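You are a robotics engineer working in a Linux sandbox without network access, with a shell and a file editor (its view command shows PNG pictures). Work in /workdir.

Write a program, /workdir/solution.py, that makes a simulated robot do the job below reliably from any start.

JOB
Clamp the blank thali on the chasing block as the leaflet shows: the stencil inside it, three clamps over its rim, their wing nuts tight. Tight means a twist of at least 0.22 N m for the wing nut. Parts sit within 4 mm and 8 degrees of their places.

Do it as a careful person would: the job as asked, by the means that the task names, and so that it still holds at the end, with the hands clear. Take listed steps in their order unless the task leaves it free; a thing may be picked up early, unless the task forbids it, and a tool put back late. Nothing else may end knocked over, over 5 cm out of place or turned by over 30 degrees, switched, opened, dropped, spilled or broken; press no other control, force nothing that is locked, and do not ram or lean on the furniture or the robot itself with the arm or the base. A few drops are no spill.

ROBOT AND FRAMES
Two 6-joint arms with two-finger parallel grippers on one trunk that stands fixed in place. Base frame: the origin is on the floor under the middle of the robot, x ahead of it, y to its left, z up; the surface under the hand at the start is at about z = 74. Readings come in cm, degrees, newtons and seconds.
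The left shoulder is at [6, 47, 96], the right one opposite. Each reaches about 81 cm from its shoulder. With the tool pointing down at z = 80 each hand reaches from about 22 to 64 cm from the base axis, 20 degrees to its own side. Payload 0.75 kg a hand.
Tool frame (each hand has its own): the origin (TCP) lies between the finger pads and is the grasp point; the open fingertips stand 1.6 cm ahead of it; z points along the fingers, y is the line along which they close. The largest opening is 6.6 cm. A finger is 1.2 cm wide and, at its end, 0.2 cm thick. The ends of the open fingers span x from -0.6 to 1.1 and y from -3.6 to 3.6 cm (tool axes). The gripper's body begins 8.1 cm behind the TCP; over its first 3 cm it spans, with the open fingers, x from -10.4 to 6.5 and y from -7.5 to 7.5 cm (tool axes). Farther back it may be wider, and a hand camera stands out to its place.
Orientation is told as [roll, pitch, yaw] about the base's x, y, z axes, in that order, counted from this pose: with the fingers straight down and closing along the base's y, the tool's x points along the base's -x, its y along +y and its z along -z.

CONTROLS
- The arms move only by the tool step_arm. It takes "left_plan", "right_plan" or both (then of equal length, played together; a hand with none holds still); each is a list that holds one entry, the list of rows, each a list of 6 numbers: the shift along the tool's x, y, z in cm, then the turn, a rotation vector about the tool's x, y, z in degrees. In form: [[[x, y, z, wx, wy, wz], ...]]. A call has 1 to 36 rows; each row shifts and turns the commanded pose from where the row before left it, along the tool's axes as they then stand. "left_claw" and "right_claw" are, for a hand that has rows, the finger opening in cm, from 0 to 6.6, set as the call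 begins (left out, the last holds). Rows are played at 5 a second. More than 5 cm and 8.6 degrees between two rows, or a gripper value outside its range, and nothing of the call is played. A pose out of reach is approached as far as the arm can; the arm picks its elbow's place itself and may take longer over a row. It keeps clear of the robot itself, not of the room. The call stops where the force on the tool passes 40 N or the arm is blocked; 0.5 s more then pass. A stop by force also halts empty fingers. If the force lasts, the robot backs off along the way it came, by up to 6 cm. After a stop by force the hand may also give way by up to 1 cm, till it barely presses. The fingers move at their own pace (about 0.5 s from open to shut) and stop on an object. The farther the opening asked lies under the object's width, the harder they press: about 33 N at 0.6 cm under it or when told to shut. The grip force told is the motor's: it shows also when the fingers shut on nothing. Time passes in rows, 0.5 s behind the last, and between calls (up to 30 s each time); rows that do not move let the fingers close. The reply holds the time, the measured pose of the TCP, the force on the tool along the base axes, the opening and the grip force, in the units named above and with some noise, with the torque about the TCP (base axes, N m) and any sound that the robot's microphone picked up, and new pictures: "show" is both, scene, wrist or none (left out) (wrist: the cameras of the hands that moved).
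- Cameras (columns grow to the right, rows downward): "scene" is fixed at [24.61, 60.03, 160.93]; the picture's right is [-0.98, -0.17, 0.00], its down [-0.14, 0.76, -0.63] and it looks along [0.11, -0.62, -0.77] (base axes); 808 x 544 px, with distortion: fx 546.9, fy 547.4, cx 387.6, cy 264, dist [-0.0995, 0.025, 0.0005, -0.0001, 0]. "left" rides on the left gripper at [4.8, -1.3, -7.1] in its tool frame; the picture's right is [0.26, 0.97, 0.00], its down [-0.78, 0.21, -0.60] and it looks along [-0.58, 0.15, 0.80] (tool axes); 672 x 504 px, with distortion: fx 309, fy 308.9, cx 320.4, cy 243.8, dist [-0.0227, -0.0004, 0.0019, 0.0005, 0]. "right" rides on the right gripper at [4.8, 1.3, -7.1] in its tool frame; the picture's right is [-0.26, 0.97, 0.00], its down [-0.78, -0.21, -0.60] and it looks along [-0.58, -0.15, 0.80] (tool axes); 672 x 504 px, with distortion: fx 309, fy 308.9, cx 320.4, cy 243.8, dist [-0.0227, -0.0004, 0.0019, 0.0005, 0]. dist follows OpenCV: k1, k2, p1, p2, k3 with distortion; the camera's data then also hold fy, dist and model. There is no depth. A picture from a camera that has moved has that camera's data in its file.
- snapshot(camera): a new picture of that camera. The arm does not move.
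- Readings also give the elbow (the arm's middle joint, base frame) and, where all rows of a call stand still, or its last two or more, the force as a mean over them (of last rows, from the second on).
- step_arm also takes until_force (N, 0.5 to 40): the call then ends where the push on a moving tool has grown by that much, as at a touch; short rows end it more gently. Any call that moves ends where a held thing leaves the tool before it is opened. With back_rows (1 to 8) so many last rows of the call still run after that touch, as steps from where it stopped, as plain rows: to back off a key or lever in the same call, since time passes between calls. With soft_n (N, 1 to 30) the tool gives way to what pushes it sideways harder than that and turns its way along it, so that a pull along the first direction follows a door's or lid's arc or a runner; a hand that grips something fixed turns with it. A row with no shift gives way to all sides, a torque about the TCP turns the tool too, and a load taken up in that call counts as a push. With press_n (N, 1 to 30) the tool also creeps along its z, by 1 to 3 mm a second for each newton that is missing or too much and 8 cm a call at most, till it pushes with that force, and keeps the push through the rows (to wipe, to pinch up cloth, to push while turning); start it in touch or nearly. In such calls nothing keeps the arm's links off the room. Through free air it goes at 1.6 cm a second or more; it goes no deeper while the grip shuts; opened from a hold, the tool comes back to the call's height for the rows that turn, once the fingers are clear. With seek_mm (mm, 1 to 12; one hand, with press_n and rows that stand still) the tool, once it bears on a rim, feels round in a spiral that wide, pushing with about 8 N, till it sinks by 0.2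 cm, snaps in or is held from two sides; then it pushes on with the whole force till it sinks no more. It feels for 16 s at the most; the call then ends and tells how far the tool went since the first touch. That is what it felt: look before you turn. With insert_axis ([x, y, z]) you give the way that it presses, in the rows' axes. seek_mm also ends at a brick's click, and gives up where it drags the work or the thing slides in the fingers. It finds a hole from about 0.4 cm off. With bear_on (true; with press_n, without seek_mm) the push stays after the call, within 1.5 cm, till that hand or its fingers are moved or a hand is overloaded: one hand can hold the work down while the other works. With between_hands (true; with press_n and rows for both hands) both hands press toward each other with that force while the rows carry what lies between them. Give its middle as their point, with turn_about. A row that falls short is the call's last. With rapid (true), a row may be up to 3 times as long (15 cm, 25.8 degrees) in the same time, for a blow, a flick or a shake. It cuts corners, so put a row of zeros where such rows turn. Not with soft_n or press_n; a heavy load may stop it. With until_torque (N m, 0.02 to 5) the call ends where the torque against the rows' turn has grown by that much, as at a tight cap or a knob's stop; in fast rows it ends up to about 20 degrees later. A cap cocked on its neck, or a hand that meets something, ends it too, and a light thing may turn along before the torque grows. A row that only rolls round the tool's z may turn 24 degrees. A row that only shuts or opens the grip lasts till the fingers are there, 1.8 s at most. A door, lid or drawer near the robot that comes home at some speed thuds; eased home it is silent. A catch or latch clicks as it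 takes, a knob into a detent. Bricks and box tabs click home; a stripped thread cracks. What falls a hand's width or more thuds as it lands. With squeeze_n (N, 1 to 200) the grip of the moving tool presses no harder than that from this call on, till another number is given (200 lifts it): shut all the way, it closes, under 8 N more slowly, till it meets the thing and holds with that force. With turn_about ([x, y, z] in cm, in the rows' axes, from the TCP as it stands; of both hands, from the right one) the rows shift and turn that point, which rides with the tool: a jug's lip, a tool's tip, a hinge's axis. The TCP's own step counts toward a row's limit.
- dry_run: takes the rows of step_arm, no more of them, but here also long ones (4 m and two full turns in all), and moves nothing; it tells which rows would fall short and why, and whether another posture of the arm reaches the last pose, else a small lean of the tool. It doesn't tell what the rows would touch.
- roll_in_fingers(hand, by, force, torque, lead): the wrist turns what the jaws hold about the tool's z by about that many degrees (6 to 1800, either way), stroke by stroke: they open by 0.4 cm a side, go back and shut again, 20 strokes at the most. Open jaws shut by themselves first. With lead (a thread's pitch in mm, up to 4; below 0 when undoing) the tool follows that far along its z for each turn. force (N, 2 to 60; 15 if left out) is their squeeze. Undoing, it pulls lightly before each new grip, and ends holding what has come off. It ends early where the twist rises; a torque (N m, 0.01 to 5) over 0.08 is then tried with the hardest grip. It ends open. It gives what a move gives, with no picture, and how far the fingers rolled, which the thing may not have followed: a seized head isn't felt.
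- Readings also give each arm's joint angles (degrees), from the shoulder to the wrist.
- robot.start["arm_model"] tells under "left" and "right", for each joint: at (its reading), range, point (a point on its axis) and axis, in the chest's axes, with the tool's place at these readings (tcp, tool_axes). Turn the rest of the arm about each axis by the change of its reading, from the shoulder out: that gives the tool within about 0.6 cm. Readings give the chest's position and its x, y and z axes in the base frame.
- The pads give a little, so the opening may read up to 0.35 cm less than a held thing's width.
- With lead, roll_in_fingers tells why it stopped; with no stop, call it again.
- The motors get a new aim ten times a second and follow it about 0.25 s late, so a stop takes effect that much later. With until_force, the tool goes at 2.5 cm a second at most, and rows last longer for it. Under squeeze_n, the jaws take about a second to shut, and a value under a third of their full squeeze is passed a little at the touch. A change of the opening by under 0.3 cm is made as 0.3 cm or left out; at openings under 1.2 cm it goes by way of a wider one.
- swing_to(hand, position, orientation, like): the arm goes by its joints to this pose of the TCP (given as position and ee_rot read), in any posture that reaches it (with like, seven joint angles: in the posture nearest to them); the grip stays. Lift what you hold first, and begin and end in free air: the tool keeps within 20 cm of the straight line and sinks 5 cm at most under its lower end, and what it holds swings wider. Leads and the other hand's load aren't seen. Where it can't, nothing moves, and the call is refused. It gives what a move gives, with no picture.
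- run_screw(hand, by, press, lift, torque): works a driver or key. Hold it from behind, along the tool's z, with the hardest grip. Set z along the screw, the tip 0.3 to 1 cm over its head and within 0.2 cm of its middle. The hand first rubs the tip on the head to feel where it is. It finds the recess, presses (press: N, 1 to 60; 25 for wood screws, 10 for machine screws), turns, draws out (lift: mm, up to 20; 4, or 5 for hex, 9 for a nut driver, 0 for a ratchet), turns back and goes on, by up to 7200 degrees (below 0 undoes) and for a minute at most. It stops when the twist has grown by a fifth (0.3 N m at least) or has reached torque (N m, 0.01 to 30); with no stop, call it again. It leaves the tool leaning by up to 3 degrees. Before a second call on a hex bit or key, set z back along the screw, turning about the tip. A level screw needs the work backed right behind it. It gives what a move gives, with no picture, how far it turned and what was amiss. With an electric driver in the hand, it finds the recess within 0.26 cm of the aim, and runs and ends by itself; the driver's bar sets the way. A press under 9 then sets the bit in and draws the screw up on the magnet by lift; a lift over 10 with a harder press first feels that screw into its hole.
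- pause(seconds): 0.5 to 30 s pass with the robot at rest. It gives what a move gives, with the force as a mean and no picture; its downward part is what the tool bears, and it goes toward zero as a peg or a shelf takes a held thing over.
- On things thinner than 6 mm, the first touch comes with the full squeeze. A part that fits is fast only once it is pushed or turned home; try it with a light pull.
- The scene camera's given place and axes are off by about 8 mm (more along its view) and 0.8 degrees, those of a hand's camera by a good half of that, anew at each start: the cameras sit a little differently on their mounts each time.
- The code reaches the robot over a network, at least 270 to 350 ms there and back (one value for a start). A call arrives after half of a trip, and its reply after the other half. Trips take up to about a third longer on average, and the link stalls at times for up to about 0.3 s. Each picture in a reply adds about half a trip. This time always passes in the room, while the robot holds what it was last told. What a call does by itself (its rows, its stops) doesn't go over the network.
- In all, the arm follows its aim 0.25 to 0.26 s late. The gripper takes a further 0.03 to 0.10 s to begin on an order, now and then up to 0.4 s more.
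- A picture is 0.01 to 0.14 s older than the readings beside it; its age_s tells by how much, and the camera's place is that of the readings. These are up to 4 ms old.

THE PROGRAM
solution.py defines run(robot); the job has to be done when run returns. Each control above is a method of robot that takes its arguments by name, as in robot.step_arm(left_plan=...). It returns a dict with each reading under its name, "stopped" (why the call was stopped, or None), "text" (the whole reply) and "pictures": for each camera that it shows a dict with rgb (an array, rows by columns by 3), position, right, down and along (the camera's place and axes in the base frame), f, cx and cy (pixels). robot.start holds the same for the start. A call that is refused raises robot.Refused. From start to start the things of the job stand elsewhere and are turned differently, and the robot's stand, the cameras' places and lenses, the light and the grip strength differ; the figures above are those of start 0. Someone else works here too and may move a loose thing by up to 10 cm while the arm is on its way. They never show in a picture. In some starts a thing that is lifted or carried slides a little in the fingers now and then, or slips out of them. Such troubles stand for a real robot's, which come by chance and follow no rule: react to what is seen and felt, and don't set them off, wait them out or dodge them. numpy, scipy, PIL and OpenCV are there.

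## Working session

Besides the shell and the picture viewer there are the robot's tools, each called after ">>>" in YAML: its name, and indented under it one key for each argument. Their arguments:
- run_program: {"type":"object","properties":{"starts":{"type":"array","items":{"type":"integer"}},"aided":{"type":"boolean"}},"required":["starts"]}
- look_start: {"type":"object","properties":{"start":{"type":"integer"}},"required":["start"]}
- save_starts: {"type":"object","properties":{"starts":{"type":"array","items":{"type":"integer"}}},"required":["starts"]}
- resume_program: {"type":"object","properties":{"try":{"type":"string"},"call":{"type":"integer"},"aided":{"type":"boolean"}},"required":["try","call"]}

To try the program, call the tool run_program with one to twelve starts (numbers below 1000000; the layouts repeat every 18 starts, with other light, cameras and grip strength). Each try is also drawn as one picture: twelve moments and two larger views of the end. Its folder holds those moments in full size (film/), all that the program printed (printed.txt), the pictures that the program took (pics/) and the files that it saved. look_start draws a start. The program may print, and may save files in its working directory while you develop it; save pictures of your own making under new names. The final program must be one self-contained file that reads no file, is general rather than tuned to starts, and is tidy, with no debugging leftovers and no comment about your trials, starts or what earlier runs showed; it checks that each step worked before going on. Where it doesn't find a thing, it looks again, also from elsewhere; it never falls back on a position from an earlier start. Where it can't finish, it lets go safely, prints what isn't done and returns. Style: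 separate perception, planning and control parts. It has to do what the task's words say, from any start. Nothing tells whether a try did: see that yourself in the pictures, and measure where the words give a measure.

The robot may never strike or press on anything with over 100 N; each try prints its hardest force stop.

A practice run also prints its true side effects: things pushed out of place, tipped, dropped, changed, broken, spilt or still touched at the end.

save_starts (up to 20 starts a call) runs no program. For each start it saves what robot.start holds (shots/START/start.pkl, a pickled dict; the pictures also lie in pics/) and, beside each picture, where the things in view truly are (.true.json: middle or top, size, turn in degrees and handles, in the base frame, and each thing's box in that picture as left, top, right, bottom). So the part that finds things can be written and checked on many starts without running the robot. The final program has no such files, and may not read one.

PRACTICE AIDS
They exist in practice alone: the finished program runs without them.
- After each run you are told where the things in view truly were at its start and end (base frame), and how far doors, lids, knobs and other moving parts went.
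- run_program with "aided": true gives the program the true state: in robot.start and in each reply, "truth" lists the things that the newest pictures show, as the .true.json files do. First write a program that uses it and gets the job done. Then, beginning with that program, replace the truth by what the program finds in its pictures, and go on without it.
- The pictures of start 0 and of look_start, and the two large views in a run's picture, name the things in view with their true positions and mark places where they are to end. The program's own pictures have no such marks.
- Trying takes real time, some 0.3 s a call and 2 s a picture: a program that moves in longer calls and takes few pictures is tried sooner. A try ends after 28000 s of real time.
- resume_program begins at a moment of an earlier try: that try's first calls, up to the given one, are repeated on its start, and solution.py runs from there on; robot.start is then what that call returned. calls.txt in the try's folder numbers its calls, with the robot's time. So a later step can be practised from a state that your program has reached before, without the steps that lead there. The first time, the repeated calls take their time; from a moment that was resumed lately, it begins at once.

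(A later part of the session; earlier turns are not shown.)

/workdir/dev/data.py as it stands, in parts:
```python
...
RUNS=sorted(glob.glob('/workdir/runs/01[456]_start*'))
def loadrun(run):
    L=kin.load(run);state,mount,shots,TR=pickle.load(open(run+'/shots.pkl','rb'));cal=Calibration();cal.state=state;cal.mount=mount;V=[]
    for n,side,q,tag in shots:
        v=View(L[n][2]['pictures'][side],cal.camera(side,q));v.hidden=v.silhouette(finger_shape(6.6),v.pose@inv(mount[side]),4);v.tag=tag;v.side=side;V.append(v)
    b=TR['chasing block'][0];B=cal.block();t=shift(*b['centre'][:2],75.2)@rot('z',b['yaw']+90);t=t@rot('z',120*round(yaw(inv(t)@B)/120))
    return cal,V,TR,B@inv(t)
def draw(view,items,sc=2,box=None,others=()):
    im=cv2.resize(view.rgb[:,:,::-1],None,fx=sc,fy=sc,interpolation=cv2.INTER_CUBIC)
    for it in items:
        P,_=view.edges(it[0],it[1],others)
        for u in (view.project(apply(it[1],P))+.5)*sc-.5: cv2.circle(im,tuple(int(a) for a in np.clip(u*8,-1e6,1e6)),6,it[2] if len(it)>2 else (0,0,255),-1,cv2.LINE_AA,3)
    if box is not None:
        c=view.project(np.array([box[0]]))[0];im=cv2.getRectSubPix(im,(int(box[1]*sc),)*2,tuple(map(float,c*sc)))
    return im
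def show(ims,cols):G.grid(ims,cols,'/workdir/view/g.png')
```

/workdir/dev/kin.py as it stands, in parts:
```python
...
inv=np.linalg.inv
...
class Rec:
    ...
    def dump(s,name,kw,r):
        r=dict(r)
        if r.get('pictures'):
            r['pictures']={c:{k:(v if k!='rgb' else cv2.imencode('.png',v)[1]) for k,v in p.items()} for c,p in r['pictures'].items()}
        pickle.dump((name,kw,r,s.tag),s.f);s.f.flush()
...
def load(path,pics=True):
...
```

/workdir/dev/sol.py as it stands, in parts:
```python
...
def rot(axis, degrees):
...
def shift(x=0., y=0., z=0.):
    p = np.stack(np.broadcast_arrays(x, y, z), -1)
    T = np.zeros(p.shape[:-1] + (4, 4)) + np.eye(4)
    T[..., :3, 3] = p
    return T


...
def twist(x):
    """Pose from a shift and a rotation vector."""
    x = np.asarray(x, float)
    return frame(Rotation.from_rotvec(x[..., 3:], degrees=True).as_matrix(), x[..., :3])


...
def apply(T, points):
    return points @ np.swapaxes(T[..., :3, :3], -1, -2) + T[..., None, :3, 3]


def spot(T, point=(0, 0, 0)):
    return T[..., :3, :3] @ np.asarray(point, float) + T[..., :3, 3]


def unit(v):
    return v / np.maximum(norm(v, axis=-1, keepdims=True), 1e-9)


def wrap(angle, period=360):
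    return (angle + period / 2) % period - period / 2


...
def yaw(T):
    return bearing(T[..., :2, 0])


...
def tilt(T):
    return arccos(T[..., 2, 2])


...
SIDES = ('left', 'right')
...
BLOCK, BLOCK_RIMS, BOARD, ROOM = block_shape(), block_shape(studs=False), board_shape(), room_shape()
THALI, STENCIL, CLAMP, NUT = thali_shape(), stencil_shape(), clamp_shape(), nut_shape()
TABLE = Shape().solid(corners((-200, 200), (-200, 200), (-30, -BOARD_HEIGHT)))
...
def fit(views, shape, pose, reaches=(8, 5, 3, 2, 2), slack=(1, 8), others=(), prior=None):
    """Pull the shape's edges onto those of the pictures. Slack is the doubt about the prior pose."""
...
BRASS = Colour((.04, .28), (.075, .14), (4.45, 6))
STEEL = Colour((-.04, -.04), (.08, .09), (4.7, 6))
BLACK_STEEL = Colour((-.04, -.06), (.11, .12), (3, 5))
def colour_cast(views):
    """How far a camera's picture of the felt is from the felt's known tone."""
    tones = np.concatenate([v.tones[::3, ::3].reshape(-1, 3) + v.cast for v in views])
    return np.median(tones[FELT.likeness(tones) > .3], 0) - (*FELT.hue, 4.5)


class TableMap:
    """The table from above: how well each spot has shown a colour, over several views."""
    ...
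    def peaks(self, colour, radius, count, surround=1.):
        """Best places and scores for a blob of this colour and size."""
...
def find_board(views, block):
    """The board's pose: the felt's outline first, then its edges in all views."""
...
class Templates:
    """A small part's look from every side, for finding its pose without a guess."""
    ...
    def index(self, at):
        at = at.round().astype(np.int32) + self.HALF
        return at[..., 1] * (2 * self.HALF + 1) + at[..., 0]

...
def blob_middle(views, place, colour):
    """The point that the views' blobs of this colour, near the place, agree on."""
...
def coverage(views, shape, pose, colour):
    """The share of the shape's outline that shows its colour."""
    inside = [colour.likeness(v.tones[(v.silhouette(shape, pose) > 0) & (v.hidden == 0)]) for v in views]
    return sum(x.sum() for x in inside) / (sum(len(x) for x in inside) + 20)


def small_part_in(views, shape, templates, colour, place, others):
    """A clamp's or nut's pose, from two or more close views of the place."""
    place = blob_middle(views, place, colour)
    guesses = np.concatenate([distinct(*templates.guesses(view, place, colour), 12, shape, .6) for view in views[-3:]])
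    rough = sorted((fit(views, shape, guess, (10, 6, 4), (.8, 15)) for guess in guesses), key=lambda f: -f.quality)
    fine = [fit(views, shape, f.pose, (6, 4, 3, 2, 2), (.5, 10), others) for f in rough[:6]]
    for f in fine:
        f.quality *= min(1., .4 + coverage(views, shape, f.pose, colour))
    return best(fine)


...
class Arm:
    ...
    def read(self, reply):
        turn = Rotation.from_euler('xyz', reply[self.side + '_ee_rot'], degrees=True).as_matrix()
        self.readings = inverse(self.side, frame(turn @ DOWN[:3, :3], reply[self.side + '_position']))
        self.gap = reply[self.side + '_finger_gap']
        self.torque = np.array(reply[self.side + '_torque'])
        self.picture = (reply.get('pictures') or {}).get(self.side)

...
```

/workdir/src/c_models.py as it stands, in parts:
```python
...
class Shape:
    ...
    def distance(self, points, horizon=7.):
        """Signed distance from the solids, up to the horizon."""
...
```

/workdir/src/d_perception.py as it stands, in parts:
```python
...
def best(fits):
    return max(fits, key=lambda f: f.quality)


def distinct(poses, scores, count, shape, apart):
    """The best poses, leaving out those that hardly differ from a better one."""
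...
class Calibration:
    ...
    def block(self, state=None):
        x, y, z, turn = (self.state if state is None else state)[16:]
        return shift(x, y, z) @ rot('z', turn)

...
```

```bash
cd /workdir && cat src/f_planning.py src/h_control.py dev/x1.py dev/kin.py build.py
```

```text
# ======================================================================================
# Planning: room, postures and paths
# ======================================================================================

JOINT_LOW = np.array([-120, -60, 35, -165, 18, -168])
JOINT_HIGH = np.array([120, 64, 160, 165, 119, 168])
JOINT_EASE = np.array([10, 8, 16, 30, 22, 20])


def strain(q):
    """Zero for an easy posture, growing toward the joints' limits, infinite beyond them."""
    margin = np.minimum(q - JOINT_LOW, JOINT_HIGH - q) / JOINT_EASE
    return np.where((margin > 0).all(-1), (np.maximum(1 - margin, 0) ** 2).sum(-1), np.inf)


def clearance(things, tools, balls):
    """The least room left round the balls, for each of the tool's poses."""
    points = apply(tools, balls[:, :3])
    room = np.min([shape.distance(apply(inv(pose), points.reshape(-1, 3))) for shape, pose in things], 0)
    return (room.reshape(points.shape[:-1]) - balls[:, 3]).min(-1)


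def cheapest(costs, penalty, batch=150):
    """Index and total of the least cost plus penalty; the penalty is slow to work out, and never negative."""
    order = np.argsort(costs)[:np.isfinite(costs).sum()]
    choice, least = None, np.inf
    for start in range(0, len(order), batch):
        some = order[start:start + batch]
        if costs[some[0]] >= least:
            break
        totals = costs[some] + penalty(some)
        if totals.min() < least:
            choice, least = some[totals.argmin()], totals.min()
    return choice, least


def crowding(room, wish):
    return np.where(room > 0, np.maximum(1 - room / wish, 0) ** 2, np.inf)


def viewpoint(side, q, mount, things, target, distance, slant=0., unlike=()):
    """A tool pose whose camera sees the target between the open fingers, from about so far off the vertical."""
    sight = unit(spot(inv(mount), (.9, 0, FINGER_TIP)))
    heading, lean, roll, scale = grid(np.arange(0, 360, 30), np.arange(0, 61, 12), np.arange(0, 360, 20), (1, 1.25))
    cameras = (shift(*target) @ rot('z', heading) @ rot('y', 180 + lean) @ rot('z', roll)
               @ shift(z=-distance * scale) @ swing(sight, UP))
    tools = cameras @ inv(mount)
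    joints = inverse(side, tools)
    costs = strain(joints) + norm(joints - q, axis=1) / 150 + ((lean - slant) / 25) ** 2 + 3 * (scale - 1)
    for eye in unlike:
        costs += 4 * np.maximum(1 - arccos(unit(spot(cameras) - target) @ unit(eye - target)) / 45, 0)
    balls = hand_balls(side, OPEN)
    choice, _ = cheapest(costs, lambda i: crowding(clearance(things, tools[i], balls) - 1.2, 2))
    if choice is None:
        raise Trouble('no place to look from')
    return tools[choice]


def paced(side, path, speed):
    """Resample a joint path into rows that start and end gently, at up to so many cm a row."""
    steps = untwist(inv(forward(side, path[:-1])) @ forward(side, path[1:]))
    length = np.maximum(norm(steps[:, :3], axis=1) / speed, norm(steps[:, 3:], axis=1) / 6.5)
    length = np.r_[0, np.cumsum(length + 1e-6)]
    n = int(length[-1]) + 3
    pace = np.minimum(np.minimum(np.arange(1, n + 1) / 2, np.arange(n, 0, -1) ** 1.5 / 6), 1)
    return np.stack([np.interp(np.cumsum(pace) / pace.sum() * length[-1], length, joint) for joint in path.T], 1)


def route(side, start, goal, things, balls):
    """A joint path between two free postures, arched by the shoulder as high as it has to be."""
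    t = np.linspace(0, 1, 61)[:, None]
    ends = clearance(things, forward(side, np.array([start, goal])), balls)
    wish = np.minimum(1.5, np.minimum(ends[0] - .15 + 12 * t, ends[1] - .15 + 12 * (1 - t)))[:, 0]
    across = np.clip((t - .12) / .76, 0, 1)
    arch = np.clip(np.minimum(t, 1 - t) / .2, 0, 1) * np.array([0, -1, 0, 0, 0, 0])
    for height in (0, 3, 6, 10, 15, 21, 28, 36):
        path = start + (goal - start) * (across if height else t) + height * arch
        if (clearance(things, forward(side, path), balls) > wish).all():
            return path
    raise Trouble('no free way there')


def straight(side, start, goal, n):
    """Joint angles at n even steps along the straight line between two tool poses."""
    return inverse(side, start @ twist(np.arange(1, n + 1)[:, None] / n * untwist(inv(start) @ goal)))
# ======================================================================================
# Control
# ======================================================================================

class Friction:
    """How far each joint rests from its command: a bias less a half width in its direction of travel."""

    def __init__(self):
        self.state = np.array([[0, .2], [.5, 1.], [.1, .4], [0, .2], [0, .3], [0, .3]])
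        self.doubt = np.tile(np.diag([.4, .25]) ** 2, (6, 1, 1))

    def lag(self, direction):
        return self.state[:, 0] - direction * self.state[:, 1]

    def learn(self, lag, direction, travel):
        self.doubt += np.diag([.06 ** 2 + min(travel / 60, .4) ** 2, .03 ** 2])
        for j in np.flatnonzero(direction):
            h = np.array([1, -direction[j]])
            gain = self.doubt[j] @ h / (h @ self.doubt[j] @ h + .16 ** 2)
            self.state[j] += gain * np.clip(lag[j] - h @ self.state[j], -1, 1)
            self.doubt[j] -= np.outer(gain, h @ self.doubt[j])
        self.state[:, 1] = np.clip(self.state[:, 1], .03, 2)


class Arm:
    """One arm's readings and command. Paths and poses are true ones, with the joint errors taken out."""
    LEAST_STEP = np.array([.04, .04, .06, .1, .1, .3])

    def __init__(self, side, reply, calibration):
        self.side, self.calibration, self.friction = side, calibration, Friction()
        self.read(reply)
        self.aim = self.readings

    def read(self, reply):
        turn = Rotation.from_euler('xyz', reply[self.side + '_ee_rot'], degrees=True).as_matrix()
        self.readings = inverse(self.side, frame(turn @ DOWN[:3, :3], reply[self.side + '_position']))
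        self.gap = reply[self.side + '_finger_gap']
        self.torque = np.array(reply[self.side + '_torque'])
        self.picture = (reply.get('pictures') or {}).get(self.side)

    @property
    def joints(self):
        return self.readings + self.calibration.offsets(self.side)

    @property
    def tool(self):
        return forward(self.side, self.joints)

    def aims(self, path):
        """Commands that make the joints follow the path in spite of friction, and their last directions."""
        at, aim, direction, aims = self.readings, self.aim, np.zeros(6), []
        for goal in path - self.calibration.offsets(self.side):
            moving = np.abs(goal - at) > self.LEAST_STEP
            direction = np.where(moving, np.sign(goal - at), direction)
            at = np.where(moving, goal, at)
            aim = np.where(moving, goal - self.friction.lag(direction), aim)
            aims.append(aim)
        return np.array(aims), direction

    def rows(self, aims):
        poses = forward(self.side, np.r_[[self.aim], aims])
        return untwist(inv(poses[:-1]) @ poses[1:]).round(5)


def row_load(rows):
    """Each row's size as a share of the largest one allowed."""
    roll_only = (rows[:, :5] == 0).all(1)
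    return np.maximum(norm(rows[:, :3], axis=1) / 4.8, norm(rows[:, 3:], axis=1) / np.where(roll_only, 23, 8.3))


class Rig:
    """Both arms, moved through step_arm."""

    def __init__(self, robot):
        self.robot, self.calibration = robot, Calibration()
        self.arms = {side: Arm(side, robot.start, self.calibration) for side in SIDES}
        for side, arm in self.arms.items():
            self.calibration.mount[side] = inv(arm.tool) @ picture_pose(arm.picture)

    def command(self, aims, claws=None, look=False, **options):
        """Play joint commands ({arm: rows of angles}); tell why the robot stopped short, if it did."""
        loads = np.max([row_load(arm.rows(a)) for arm, a in aims.items()], 0)
        marks = np.concatenate([k + np.linspace(0, 1, int(load * 1.05) + 2)[1:] if load > 1 else [k + 1]
                                for k, load in enumerate(loads)] + [[len(loads)]] * look)
        aims = {arm: np.stack([np.interp(marks, np.arange(len(a) + 1), joint) for joint in np.r_[[arm.aim], a].T], 1)
                for arm, a in aims.items()}
        options.update({arm.side + '_claw': float(np.clip(gap, 0, OPEN)) for arm, gap in (claws or {}).items()})
        for start in range(0, len(marks), 36):
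            part = {arm: a[start:start + 36] for arm, a in aims.items()}
            plans = {arm.side + '_plan': [arm.rows(a).tolist()] for arm, a in part.items()}
            show = 'wrist' if look and start + 36 >= len(marks) else 'none'
            try:
                reply = self.robot.step_arm(show=show, **plans, **options)
            except self.robot.Refused as refusal:
                raise Trouble(f'move refused: {refusal}')
            stop = reply['stopped'] or next((line for line in reply['text'].splitlines() if 'out of reach' in line), None)
            for arm in self.arms.values():
                arm.read(reply)
            for arm, a in part.items():
                arm.aim = arm.readings if stop else a[-1]
            if stop:
                return stop
        return None

    def follow(self, paths, free=True, **options):
        """Move along joint paths ({arm: path}). Moves in free air teach the friction model."""
        plans = {arm: arm.aims(path) for arm, path in paths.items()}
        before = {arm: arm.readings for arm in paths}
        stop = self.command({arm: aims for arm, (aims, _) in plans.items()}, **options)
        if free and not stop:
            for arm, (_, direction) in plans.items():
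                arm.friction.learn(arm.readings - arm.aim, direction, norm((arm.readings - before[arm])[:5]))
        return stop

    def line(self, arm, goal, speed=1., **options):
        x = untwist(inv(arm.tool) @ goal)
        n = int(max(norm(x[:3]) / speed, norm(x[3:]) / 5)) + 1
        path = straight(arm.side, arm.tool, goal, n)
        if path[:, 2].min() < 25 or np.abs(np.diff(np.r_[[arm.joints], path], axis=0)).max() > 40:
            raise Trouble('the arm cannot go straight there')
        return self.follow({arm: path}, **options)

    def settle(self, arm, goal, within=.08, height=.15, tries=7):
        """Correct the tool's pose in free air till it is close enough."""
        for _ in range(tries):
            miss = spot(goal) - spot(arm.tool)
            if norm(miss[:2]) < within and abs(miss[2]) < height and norm(untwist(inv(arm.tool) @ goal)[3:]) < 1.2:
                return
            if self.line(arm, goal):
                return

    def hold(self, arms, rows=1, **options):
        return self.command({arm: np.tile(arm.aim, (rows, 1)) for arm in arms}, **options)

    def view(self, arm):
        """The arm's newest picture, taken now if its last move brought none."""
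        if arm.picture is None:
            arm.read(self.robot.snapshot(camera=arm.side))
        view = View(arm.picture, self.calibration.camera(arm.side, arm.readings))
        view.hidden = view.silhouette(finger_shape(arm.gap), view.pose @ inv(self.calibration.mount[arm.side]), 4)
        return view
from sol import *
from kin import Rec,truth
import pickle,time
np.set_printoptions(precision=2,suppress=True,linewidth=170)
def run(robot):
    robot=Rec(robot);rig=Rig(robot);cal=rig.calibration;TR=truth(robot.start)
    things=[(ROOM,np.eye(4)),(UNSEEN,np.eye(4))];shots=[]
    def travel(arm,T,**kw):
        p=route(arm.side,arm.joints,inverse(arm.side,T),things,hand_balls(arm.side,OPEN))
        s=rig.follow({arm:paced(arm.side,p,3.5)},**kw)
        if s:print('STOP',s)
    def lookat(arm,target,d,slant=0,unlike=(),tag=None):
        travel(arm,viewpoint(arm.side,arm.joints,cal.camera_on_tool(arm.side),things,np.array(target,float),d,slant,unlike),look=True)
        shots.append((robot.n,arm.side,arm.readings,tag))
        for t in arm and robot.last.get('truth',[]):
            if not any(np.allclose(t['centre'],u['centre']) for u in TR.get(t['name'],[])):TR.setdefault(t['name'],[]).append(t)
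        return rig.view(arm)
    park=lambda arm:travel(arm,shift(30,np.sign(SHOULDER[arm.side][1])*36,101)@DOWN)
    for arm in rig.arms.values():park(arm)
    known=False
    for side in('right','left'):
        arm=rig.arms[side];sg=np.sign(SHOULDER[side][1]);pics=[robot.start['pictures'][side]]
        for x,y in((30,38),(50,38),(50,20),(30,20),(28,2),(46,2)):
            lookat(arm,(x,y*sg,75),32,tag='survey');pics.append(arm.picture)
        X,q=camera_mount(pics,cal.mount[side]);print(side,'mount',round(q,2),untwist(inv(cal.mount[side])@X));cal.mount[side]=X
        eyes=[]
        for k in range(5):
            v=rig.view(arm) if not known else lookat(arm,spot(cal.block(),(0,0,4)),(34,28,24,28,24)[k],(10,30,30,40,30)[k],eyes,tag='block')
            t0=time.time()
            if k<2:
                f=block_in(v,cal.block() if known else shift(46,0,75.2),6 if known else 22)
                if known:f.pose=f.pose@rot('z',-120*round(yaw(inv(cal.block())@f.pose)/120));f=fit([v],BLOCK,f.pose,(2,))
                else:cal.block_moved(f.pose,10,30)
            else:f=best(fit([v],BLOCK,cal.block(),r,(1,3)) for r in((16,12,8,5,3,2),(8,5,3,2)))
            e0=untwist(inv(cal.block())@f.pose)
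            cal.update(side,arm.readings,inv(v.pose)@f.pose,f.information);known=True;eyes.append(spot(v.pose))
            if f.quality<.7:print(robot.n,'q',round(f.quality,2),f.count,e0,cal.state[16:],round(time.time()-t0,1))
        park(arm)
    print(cal.state,'TRUE',TR['chasing block'][0]['centre'],TR['chasing block'][0]['yaw'])
    b=TR['chasing set board'][0];Bd=shift(*b['centre'][:2],75.2)@rot('z',b['yaw']+90)
    things[1:]=[(TABLE,Bd),(Shape().solid(corners((-35,15),(-60,60),(0,3.3))),Bd),(LEAFLET_ZONE,Bd),(BLOCK,cal.block())]
    for side in SIDES:
        arm=rig.arms[side]
        for name in('wing nut','step clamp'):
            for t in list(TR[name]):
                c=np.array(t['centre'])
                if (c[1]>0)!=(side=='left'):continue
                eyes=[]
                for d,sl in((17,0),(16,35),(16,35)):eyes.append(spot(lookat(arm,c,d,sl,eyes,tag=(name,t['centre'])).pose))
        park(arm)
    pickle.dump((cal.state,cal.mount,shots,TR),open('shots.pkl','wb'))
import numpy as np, pickle, cv2
from scipy.spatial.transform import Rotation as Rot
np.set_printoptions(precision=2,suppress=True,linewidth=170)
DOWN=np.diag([-1.,1,-1])
def rot(rpy): return Rot.from_euler('xyz',rpy,degrees=True).as_matrix()@DOWN
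def rv(v): return cv2.Rodrigues(np.radians(np.array(v,float)))[0]
def rvec(R): return Rot.from_matrix(R).as_rotvec(degrees=True)
def pose(R,p):
    T=np.eye(4);T[:3,:3]=R;T[:3,3]=p;return T
inv=np.linalg.inv
def Rz(a):
    c,s=np.cos(np.radians(a)),np.sin(np.radians(a));return np.array([[c,-s,0],[s,c,0],[0,0,1.]])
def Ry(a):
    c,s=np.cos(np.radians(a)),np.sin(np.radians(a));return np.array([[c,0,s],[0,1.,0],[-s,0,c]])
def Rx(a):
    c,s=np.cos(np.radians(a)),np.sin(np.radians(a));return np.array([[1.,0,0],[0,c,-s],[0,s,c]])
J=[0,1,3,4,5,6]
SG={'left':-1,'right':1}
def wrap(a): return (a+180)%360-180
def fk(h,q):
    s=SG[h];R=Rz(s*q[0])@Ry(q[1]);p=np.array([6,-47.*s,96])+R@[5.955,0,30];R=R@Ry(q[2]);p=p+R@[0,0,30]
    R=R@Rz(s*q[3])@Ry(q[4])@Rz(s*q[5]);return pose(R,p+R[:,2]*19.98)
def ik(h,T):
    s=SG[h];w=T[:3,3]-19.98*T[:3,2]-[6,-47.*s,96];L=np.hypot(5.955,30);o=np.degrees(np.arctan2(5.955,30));d=np.linalg.norm(w)
    c=(d*d-L*L-900)/(60*L)
    if abs(c)>1:return None
    e=np.arccos(c);q1=np.degrees(np.arctan2(w[1],w[0]))
    q2=np.degrees(np.arctan2(np.hypot(w[0],w[1]),w[2])-np.arctan2(30*np.sin(e),L+30*np.cos(e)))-o;q3=np.degrees(e)+o
    M=(Rz(q1)@Ry(q2+q3)).T@T[:3,:3]
    return np.array([s*q1,q2,q3,s*np.degrees(np.arctan2(M[1,2],M[0,2])),np.degrees(np.arccos(M[2,2])),s*np.degrees(np.arctan2(M[2,1],-M[2,0]))])
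def meas(r,h): return pose(rot(r[h+'_ee_rot']),r[h+'_position'])
def joints(r,h): return np.array(r[h+'_joint angles'])[J]
class Rec:
    def __init__(s,robot):
        s.r=robot;s.start=robot.start;s.Refused=robot.Refused;s.f=open('log.pkl','wb');s.n=0;s.tag=None;s.dump('start',{},robot.start)
    def dump(s,name,kw,r):
        r=dict(r)
        if r.get('pictures'):
            r['pictures']={c:{k:(v if k!='rgb' else cv2.imencode('.png',v)[1]) for k,v in p.items()} for c,p in r['pictures'].items()}
        pickle.dump((name,kw,r,s.tag),s.f);s.f.flush()
    def __getattr__(s,name):
        def f(**kw):
            r=s.last=getattr(s.r,name)(**kw);s.n+=1;s.dump(name,kw,r);return r
        return f
def load(path,pics=True):
    out=[]
    with open(path+'/log.pkl','rb') as f:
        while True:
            try:e=pickle.load(f)
            except EOFError:return out
            if pics:
                for p in (e[2].get('pictures') or {}).values():p['rgb']=cv2.imdecode(p['rgb'],1)
            out.append(e)
def look(d,roll=0):
    """tool rotation with z along d, by the least turn from straight down"""
    d=np.array(d,float);d/=np.linalg.norm(d);a=np.cross([0,0,-1.],d);n=np.linalg.norm(a)
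    return (rv(a/n*np.degrees(np.arctan2(n,-d[2]))) if n>1e-9 else np.eye(3))@Rz(roll)@DOWN
class Arm:
    def __init__(s,robot,h):
        s.robot=robot;s.h=h;s.r=robot.start;s.cmd=meas(s.r,h)
    def rows(s,Ts,step=3,turn=7):
        rows=[];A=s.cmd
        for B in Ts:
            if ik(s.h,B) is None: raise Exception(f'unreachable {B}')
            v=rvec(A[:3,:3].T@B[:3,:3]);dp=B[:3,3]-A[:3,3]
            n=int(max(np.linalg.norm(dp)/step,np.linalg.norm(v)/turn))+1;R=A[:3,:3]
            for i in range(n):
                rows.append([float(x) for x in list(R.T@dp/n)+list(v/n)]);R=R@rv(v/n)
            A=B
        return rows
    def go(s,Ts,claw=None,show='none',step=3,turn=7,still=1,say=True,**kw):
        if not isinstance(Ts,list):Ts=[Ts]
        rows=s.rows(Ts,step,turn)+[[0]*6]*still;h=s.h
        s.robot.tag=(h,Ts[-1])
        while rows:
            k=dict(kw);k[h+'_plan']=[rows[:36]];rows=rows[36:]
            if claw is not None:k[h+'_claw']=claw
            r=s.r=s.robot.step_arm(show='none' if rows else show,**k)
            if r['stopped']:break
        s.cmd=Ts[-1];m=meas(r,h)
        if r['stopped'] or 'out of reach' in r['text'] or 'press_n' in kw or 'soft_n' in kw: s.cmd=m
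        if say:s.say(Ts[-1])
        return r
    def say(s,T=None):
        r=s.r;h=s.h;m=meas(r,h);T=s.cmd if T is None else T
        extra=[l for l in r['text'].split('\n') if not l.startswith(('stop','force stop','left_','right_','chest','clock','left joints','right joints'))]
        print(s.robot.n,h[0],m[:3,3],'e',m[:3,3]-T[:3,3],'dq',joints(r,h)-ik(h,T),'F',r[h+'_ft_force'],r[h+'_torque'],'g',r[h+'_finger_gap'],r['stopped'] or '',*extra)
def truth(r):
    T={}
    for t in r['truth']: T.setdefault(t['name'],[]).append(t)
    return T
LO=np.array([-170,-100,22,-170,15,-170.]);HI=np.array([170,66,172,170,120,170.])
def okq(q): return q is not None and (q>LO).all() and (q<HI).all()
CAMP={'left':np.array([4.8,-1.3,-7.1]),'right':np.array([4.8,1.3,-7.1])}
CAMA={'left':np.array([-.58,.15,.8]),'right':np.array([-.58,-.15,.8])}
HAND=np.array([[x,y,z] for x in(-10.4,6.5) for y in(-3,3) for z in(-8.1,-14)]+[[0,7.5,-8],[0,-7.5,-8],[0,3.6,1.6],[0,-3.6,1.6]])
def jpath(h,q0,q1,n=None):
    n=n or int(np.abs(q1-q0).max()/12)+1
    return [fk(h,q0+(q1-q0)*(i+1)/n) for i in range(n)]
import sys,glob
# build.py [devscript]  -> solution.py (final if no devscript is given); always refreshes dev/sol.py
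src='\n\n\n'.join(open(f).read().strip('\n') for f in sorted(glob.glob('/workdir/src/*.py')))+'\n'
open('/workdir/dev/sol.py','w').write(src)
if len(sys.argv)>1:
    open('/workdir/solution.py','w').write("import sys;sys.path.insert(0,'/workdir/dev')\n"+open(sys.argv[1]).read())
else: open('/workdir/solution.py','w').write(src)
```

View /workdir/start0/pics/000_scene.png

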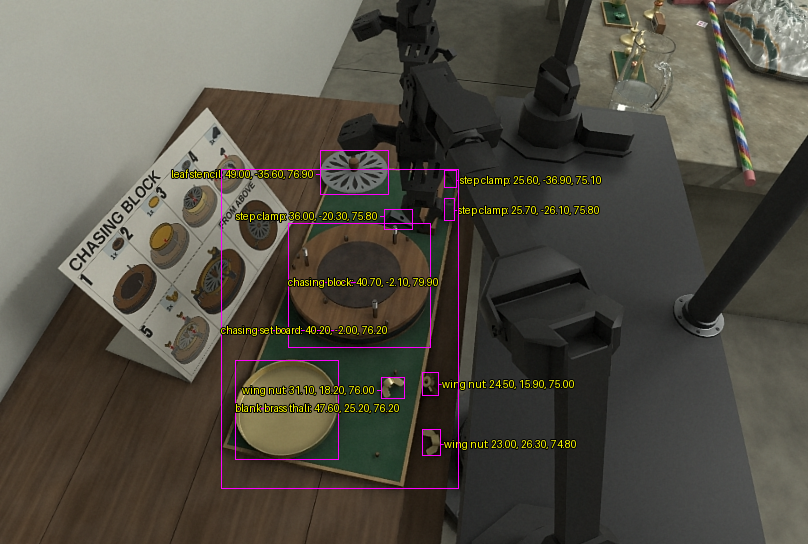

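```bash
cd /workdir && cat dev/data.py dev/t12.py dev/show.py dev/grid.py; cat last.sh dev/last.sh 2>/dev/null; ls; ls runs | tail -30; ls shots | head -30; cat start0/pics/*.true.json 2>/dev/null | head -5
```

```text
from sol import *
import kin,pickle,glob,grid as G
np.set_printoptions(precision=2,suppress=True,linewidth=170)
RUNS=sorted(glob.glob('/workdir/runs/01[456]_start*'))
def loadrun(run):
    L=kin.load(run);state,mount,shots,TR=pickle.load(open(run+'/shots.pkl','rb'));cal=Calibration();cal.state=state;cal.mount=mount;V=[]
    for n,side,q,tag in shots:
        v=View(L[n][2]['pictures'][side],cal.camera(side,q));v.hidden=v.silhouette(finger_shape(6.6),v.pose@inv(mount[side]),4);v.tag=tag;v.side=side;V.append(v)
    b=TR['chasing block'][0];B=cal.block();t=shift(*b['centre'][:2],75.2)@rot('z',b['yaw']+90);t=t@rot('z',120*round(yaw(inv(t)@B)/120))
    return cal,V,TR,B@inv(t)
def draw(view,items,sc=2,box=None,others=()):
    im=cv2.resize(view.rgb[:,:,::-1],None,fx=sc,fy=sc,interpolation=cv2.INTER_CUBIC)
    for it in items:
        P,_=view.edges(it[0],it[1],others)
        for u in (view.project(apply(it[1],P))+.5)*sc-.5: cv2.circle(im,tuple(int(a) for a in np.clip(u*8,-1e6,1e6)),6,it[2] if len(it)>2 else (0,0,255),-1,cv2.LINE_AA,3)
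    if box is not None:
        c=view.project(np.array([box[0]]))[0];im=cv2.getRectSubPix(im,(int(box[1]*sc),)*2,tuple(map(float,c*sc)))
    return im
def show(ims,cols):G.grid(ims,cols,'/workdir/view/g.png')
from data import *
import time,sys
t0=time.time();TP={'wing nut':(NUT,Templates(NUT),BRASS),'step clamp':(CLAMP,Templates(CLAMP),BLACK_STEEL)};print(time.time()-t0)
ims=[];res=[];pix={k:[] for k in TP}
for run in RUNS[int(sys.argv[1])::2]:
    cal,V,TR,E=loadrun(run)
    for side in SIDES:
        c=colour_cast([v for v in V if v.side==side and v.tag=='survey'])
        for v in V:
            if v.side==side:v.cast=c;v.__dict__.pop('tones',0)
    S=[v for v in V if v.tag in('survey','block')];B=cal.block()
    t0=time.time();f=find_board(S,B);b=TR['chasing set board'][0];Bd=E@shift(*b['centre'][:2],75.2)@rot('z',b['yaw']+90)
    out=f"{run[-2:]} board {f.quality:.2f} {untwist(inv(Bd)@f.pose)[[0,1,5]]} "
    M=TableMap(S,76,[(BLOCK,B)])
    for n,c in(('blank brass thali',BRASS),('leaf stencil',STEEL)):
        p=M.peaks(c,8,2,.3);out+=f"{norm(p[0][0][:2]-spot(E,TR[n][0]['centre'])[:2]):.1f} {p[0][1]:.2f} {p[1][1]:.2f} | "
    for name,(shape,tp,col) in TP.items():
        for t in TR[name]:
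            vs=[v for v in V if isinstance(v.tag,tuple) and v.tag[1]==t['centre']]
            if not vs:continue
            c=spot(E,t['centre']);t0=time.time();g=small_part_in(vs,shape,tp,col,c*[1,1,0]+[.6,-.6,75.8],[(BLOCK,B),(BOARD,f.pose)])
            e=norm(spot(g.pose,shape.middle)-c);dt=tilt(g.pose)-t['tilt'];dy=wrap(yaw(inv(E)@g.pose)-t['yaw'],180 if shape is NUT else 360)
            out+=f"{g.quality:.2f}"+(f"({e:.1f} {dt:.0f} {dy:.0f})" if e>.4 or abs(dt)>4 or abs(dy)>4 else '')+' '
            res.append((run,name,t['centre'],g.pose,f.pose,B))
            if e>.5 or abs(dt)>6 or abs(dy)>6 or g.quality<.45:ims+=[draw(v,[(shape,g.pose)],1.5,(c,150)) for v in vs]
            else:pix[name]+=[v.tones[v.silhouette(shape,g.pose)>0][::7] for v in vs]
    print(out,round(time.time()-t0,1),flush=True)
for k,p in pix.items():print(k,np.percentile(np.concatenate(p),[5,25,50,75,95],axis=0).T)
pickle.dump((res,ims),open(f'parts{sys.argv[1]}.pkl','wb'))
import sys;sys.path.insert(0,'/workdir/dev')
from kin import *;from grid import grid
import glob
# show.py run cols scale n[:cam][:x0,y0,x1,y1] ...
run=glob.glob(f'/workdir/runs/{sys.argv[1]}*')[0];L=load(run);ims=[]
for a in sys.argv[4:]:
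    a=a.split(':');a[0]=str(next(i for i in range(int(a[0]),-1,-1) if L[i][2].get('pictures')));P=L[int(a[0])][2]['pictures'];c=[k for k in P if len(a)<2 or k.startswith(a[1])][0]
    i=P[c]['rgb'][:,:,::-1].copy()
    if len(a)>2:x0,y0,x1,y1=map(int,a[2].split(','));i=i[y0:y1,x0:x1].copy()
    i=cv2.resize(i,None,fx=float(sys.argv[3]),fy=float(sys.argv[3]),interpolation=cv2.INTER_CUBIC if float(sys.argv[3])>1 else cv2.INTER_AREA)
    cv2.putText(i,a[0],(3,18),0,.6,(0,0,255),2);ims.append(i)
grid(ims,int(sys.argv[2]),'/workdir/view/g.png')
import cv2,numpy as np,sys
def grid(ims,cols,out,scale=1.0):
    ims=[cv2.resize(i,None,fx=scale,fy=scale,interpolation=cv2.INTER_AREA if scale<1 else cv2.INTER_CUBIC) if scale!=1 else i for i in ims]
    H=max(i.shape[0] for i in ims);W=max(i.shape[1] for i in ims)
    rows=(len(ims)+cols-1)//cols
    o=np.zeros((rows*H,cols*W,3),np.uint8)
    for k,i in enumerate(ims):
        if i.ndim==2:i=np.dstack([i]*3)
        o[k//cols*H:k//cols*H+i.shape[0],k%cols*W:k%cols*W+i.shape[1]]=i
    cv2.imwrite(out,o)
if __name__=='__main__':
    cols=int(sys.argv[1]);sc=float(sys.argv[2]);ims=[]
    for f in sys.argv[3:]:
        i=cv2.imread(f);cv2.putText(i,f.split('/')[-1][:-4],(5,20),0,.7,(0,0,255),2);ims.append(i)
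    grid(ims,cols,'/workdir/view/g.png',sc)
cat $(ls -dt /workdir/runs/*/ | head -1)printed.txt | sed 's/  */ /g' | cut -c1-${1:-220}
build.py
dev
pics
runs
shots
solution.py
src
start0
view
005_start13
005_start2
005_start6
006_start14
007_start14
008_start14
009_start14
010_start14
011_start6
012_start0
013_start14
013_start3
014_start12
014_start14
015_start18
015_start19
015_start20
015_start21
015_start22
015_start23
015_start24
015_start25
016_start26
016_start27
016_start28
016_start29
016_start31
016_start33
016_start34
016_start35
0
1
10
11
12
13
14
15
16
17
2
3
4
5
6
7
8
9
```

```bash
cd /workdir/dev && cat > t13.py <<'EOF'
from data import *
ims=[]
for k in (0,1):
    res,i=pickle.load(open(f'parts{k}.pkl','rb'));ims+=i
print(len(ims));show(ims,6)
EOF
python3 t13.py
```

```text
27
```

View /workdir/view/g.png

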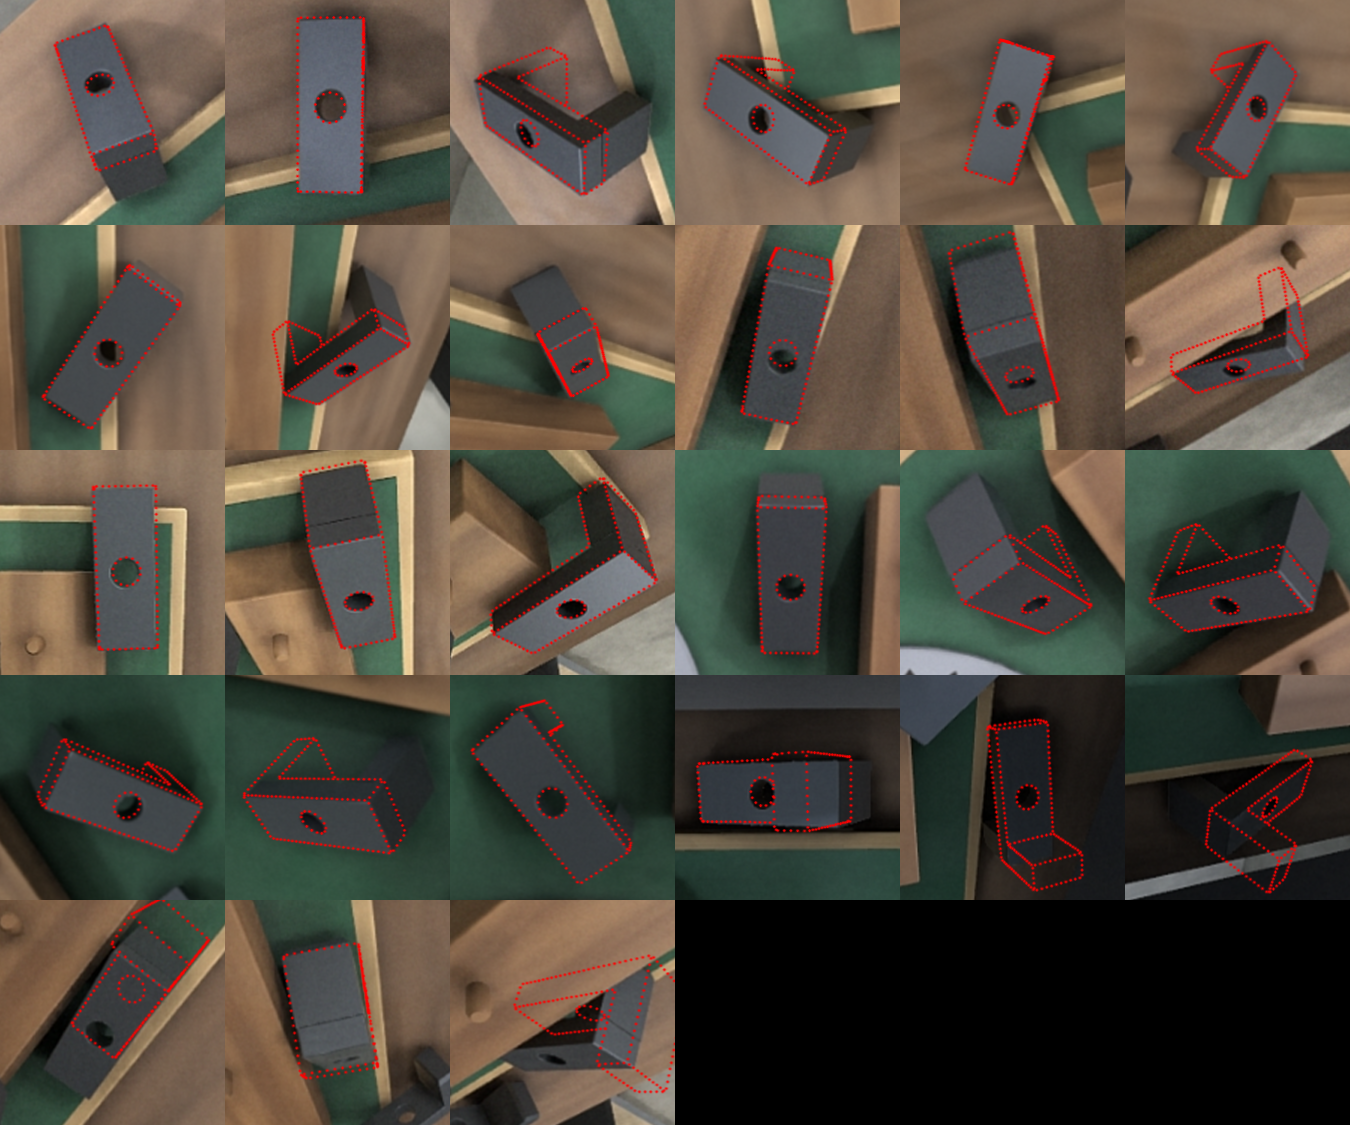

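```bash
cd /workdir && python3 - <<'EOF'
import re
p='src/e_finding.py';s=open(p).read()
i=s.index('def small_part_in')
s=s[:i]+'''def plausibility(views, kind, pose, others):
    """Near one if a part in this pose shows its colour and rests on something."""
    gap = min(shape.distance(apply(inv(place) @ pose, kind.shape.points)).min() for shape, place in others)
    return min(1., .4 + coverage(views, kind.shape, pose, kind.colour)) / (1 + 4 * max(abs(gap) - .25, 0) ** 2)


def small_part_in(views, kind, place, others):
    """A clamp's or nut's pose, from two or more close views of the place."""
    def ranked(guesses, reaches, slack, hiding):
        fits = [fit(views, kind.shape, guess, reaches, slack, hiding) for guess in guesses]
        for f in fits:
            f.quality *= plausibility(views, kind, f.pose, others)
        order = np.array([f.quality for f in fits])
        return distinct(np.array([f.pose for f in fits]), order, 4, kind.shape, .3), best(fits)

    place = blob_middle(views, place, kind.colour)
    near = [(shape, pose) for shape, pose in others if shape.distance(spot(inv(pose), place)[None])[0] < 6]
    guesses = [distinct(*kind.templates.guesses(view, place, kind.colour), 12, kind.shape, .6) for view in views[-3:]]
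    rough, _ = ranked(np.concatenate(guesses), (10, 6, 4), (.8, 15), ())
    rough, _ = ranked((rough[:3, None] @ kind.lookalikes).reshape(-1, 4, 4), (10, 6, 4), (.8, 15), near)
    return ranked(rough, (6, 4, 3, 2, 2), (.5, 10), near)[1]
'''
open(p,'w').write(s)
EOF
python3 build.py dev/x1.py; cd dev; cat > t12.py <<'EOF'
from data import *
import time,sys
from types import SimpleNamespace as NS
def half(point,axis):return shift(*point)@twist(np.r_[0,0,0,180*unit(np.array(axis,float))])@shift(*-np.array(point))
CL=np.array([np.eye(4)]+[half((.05,0,2.75),a) for a in np.eye(3)]+[half((2.7,0,3.2),(1,0,1))])
NL=np.array([np.eye(4),shift(z=1.2)@rot('x',50)@shift(z=-1.2),shift(z=1.2)@rot('x',-50)@shift(z=-1.2)])
K={'wing nut':NS(shape=NUT,templates=Templates(NUT),colour=BRASS,lookalikes=NL),'step clamp':NS(shape=CLAMP,templates=Templates(CLAMP),colour=BLACK_STEEL,lookalikes=CL)}
ims=[];res=[]
for run in RUNS[int(sys.argv[1])::2]:
    cal,V,TR,E=loadrun(run)
    for side in SIDES:
        c=colour_cast([v for v in V if v.side==side and v.tag=='survey'])
        for v in V:
            if v.side==side:v.cast=c;v.__dict__.pop('tones',0)
    S=[v for v in V if v.tag in('survey','block')];B=cal.block()
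    f=find_board(S,B);out=run[-2:]+' '
    M=TableMap(S,76,[(BLOCK,B)])
    big=[M.peaks(c,8,1,.3)[0][0] for c in(BRASS,STEEL)]
    M=TableMap(S,75.8,[(BLOCK,B),(THALI,shift(*big[0][:2],75.2)),(STENCIL,shift(*big[1][:2],75.2))])
    for name,k in K.items():
        cs=np.array([spot(E,t['centre']) for t in TR[name]])
        out+='\n   '+' '.join(f"{s:.2f}"+('*' if norm(cs[:,:2]-p[:2],axis=1).min()<2 else f"@{p[0]:.0f},{p[1]:.0f}") for p,s in M.peaks(k.colour,1.2 if k.shape is NUT else 1.6,5))+' | '
        for t in TR[name]:
            vs=[v for v in V if isinstance(v.tag,tuple) and v.tag[1]==t['centre']]
            if not vs:continue
            c=spot(E,t['centre']);t0=time.time();g=small_part_in(vs,k,c*[1,1,0]+[.6,-.6,75.8],[(BLOCK,B),(BOARD,f.pose),(TABLE,f.pose)])
            e=norm(spot(g.pose,k.shape.middle)-c);dt=tilt(g.pose)-t['tilt'];dy=wrap(yaw(inv(E)@g.pose)-t['yaw'],180 if k.shape is NUT else 360)
            out+=f"{g.quality:.2f}"+(f"({e:.1f} {dt:.0f} {dy:.0f})" if e>.5 or abs(dt)>5 or abs(dy)>5 else '')+' '
            res.append((run,name,t['centre'],g.pose,f.pose,B,big))
            if e>.6 or abs(dt)>6 or abs(dy)>6 or g.quality<.45:ims+=[draw(v,[(k.shape,g.pose)],1.5,(c,150)) for v in vs]
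    print(out,round(time.time()-t0,1),flush=True)
pickle.dump((res,ims),open(f'parts{sys.argv[1]}.pkl','wb'))
EOF
export OMP_NUM_THREADS=1 OPENBLAS_NUM_THREADS=1; python3 t12.py 0 > o0 & python3 t12.py 1 > o1; wait; cat o0 o1 | tr -d '\n' | sed 's/ \([0-9][0-9]\|[0-9]\.[0-9][0-9][0-9]\)    /\n&/g' ; python3 t13.py
```

```text
12    0.51* 0.40* 0.36* 0.31* 0.19@42,34 | 0.67 0.74 0.63    0.57* 0.56* 0.51* 0.39@38,3 0.37@15,-62 | 0.78 0.65 0.66 
 1.218    0.54* 0.50* 0.43* 0.33* 0.21@23,28 | 0.78 0.76 0.79    0.57* 0.51* 0.48@71,4 0.44* 0.44@65,-10 | 0.76 0.87 0.72 
 1.120    0.57* 0.46* 0.37* 0.25* 0.23@73,7 | 0.78 0.79 0.74    0.60* 0.59* 0.54* 0.45@15,53 0.41@15,50 | 0.78 0.78 0.66 
 1.122    0.43* 0.41* 0.38* 0.30* 0.17@80,12 | 0.78 0.76 0.78    0.56* 0.55* 0.54* 0.43@76,-12 0.40* | 0.71 0.81 0.87 
 1.124    0.42* 0.39* 0.36* 0.24@76,16 0.18@72,17 | 0.63 0.68 0.73    0.56* 0.54* 0.50* 0.47@70,-13 0.42@75,5 | 0.78 0.64 0.77 
 1.126    0.48* 0.48* 0.37* 0.35* 0.21@74,6 | 0.71 0.76 0.68    0.58* 0.53* 0.45* 0.45* 0.40@76,-24 | 0.76 0.81 0.81 
 1.228    0.48* 0.45* 0.43* 0.31* 0.24* | 0.74 0.75 0.82    0.53* 0.52* 0.47* 0.42* 0.40@66,-7 | 0.79 0.75 0.87 
 1.131    0.62* 0.52* 0.37* 0.34* 0.19@28,-39 | 0.72 0.79 0.79    0.59* 0.58* 0.45* 0.44@66,-19 0.34@20,-31 | 0.73 0.74 0.70 
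 1.134    0.43* 0.35* 0.35* 0.34* 0.19* | 0.76 0.70 0.71    0.55@74,-6 0.50* 0.50* 0.43@15,53 0.42* | 0.82 0.81 0.90(0.5 0 -0) 
 1.114    0.47* 0.42* 0.28* 0.22@64,13 0.20@68,16 | 0.62 0.77 0.79    0.55* 0.46* 0.42@66,-16 0.42* 0.39@19,32 | 0.74 0.80 0.75 
 1.119    0.49* 0.44* 0.37* 0.37* 0.28* | 0.77 0.70 0.64    0.58* 0.54* 0.53* 0.52@65,-8 0.44* | 0.82 0.68 0.69 
 1.121    0.62* 0.51* 0.40* 0.24@74,6 0.19@36,-38 | 0.80 0.82 0.71    0.58* 0.54* 0.40@75,-23 0.38* 0.37@15,-60 | 0.77 0.76 0.69 
 1.223    0.60* 0.47* 0.44* 0.25@40,25 0.21@74,24 | 0.79 0.75 0.84    0.55* 0.54* 0.53* 0.44* 0.42@15,52 | 0.80 0.76 0.62 
 1.125    0.48* 0.48* 0.44* 0.37* 0.24@65,9 | 0.80 0.72 0.72    0.56* 0.54* 0.50@70,-4 0.49* 0.44* | 0.78 0.69 0.67 
 1.127    0.56* 0.42* 0.37* 0.25* 0.21@58,8 | 0.78 0.64 0.83    0.51* 0.48* 0.40@60,-21 0.37* 0.27@15,-10 | 0.84 0.85 0.88 
 1.029    0.44* 0.39* 0.38* 0.27@34,29 0.23@80,4 | 0.83 0.73 0.77    0.64* 0.52* 0.49* 0.42* 0.37@15,49 | 0.75 0.44(0.8 -25 -2) 0.63 
 1.133    0.60* 0.48* 0.34* 0.29* 0.25@68,14 | 0.64 0.73 0.67    0.52* 0.50* 0.50* 0.40@15,53 0.38@74,3 | 0.69 0.80 0.69 
 1.035    0.42* 0.41* 0.36* 0.19@37,6 0.17@37,-39 | 0.74 0.80 0.80    0.53* 0.50* 0.47* 0.38@78,-2 0.36@15,51 | 0.75 0.80 0.80  1.23
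```

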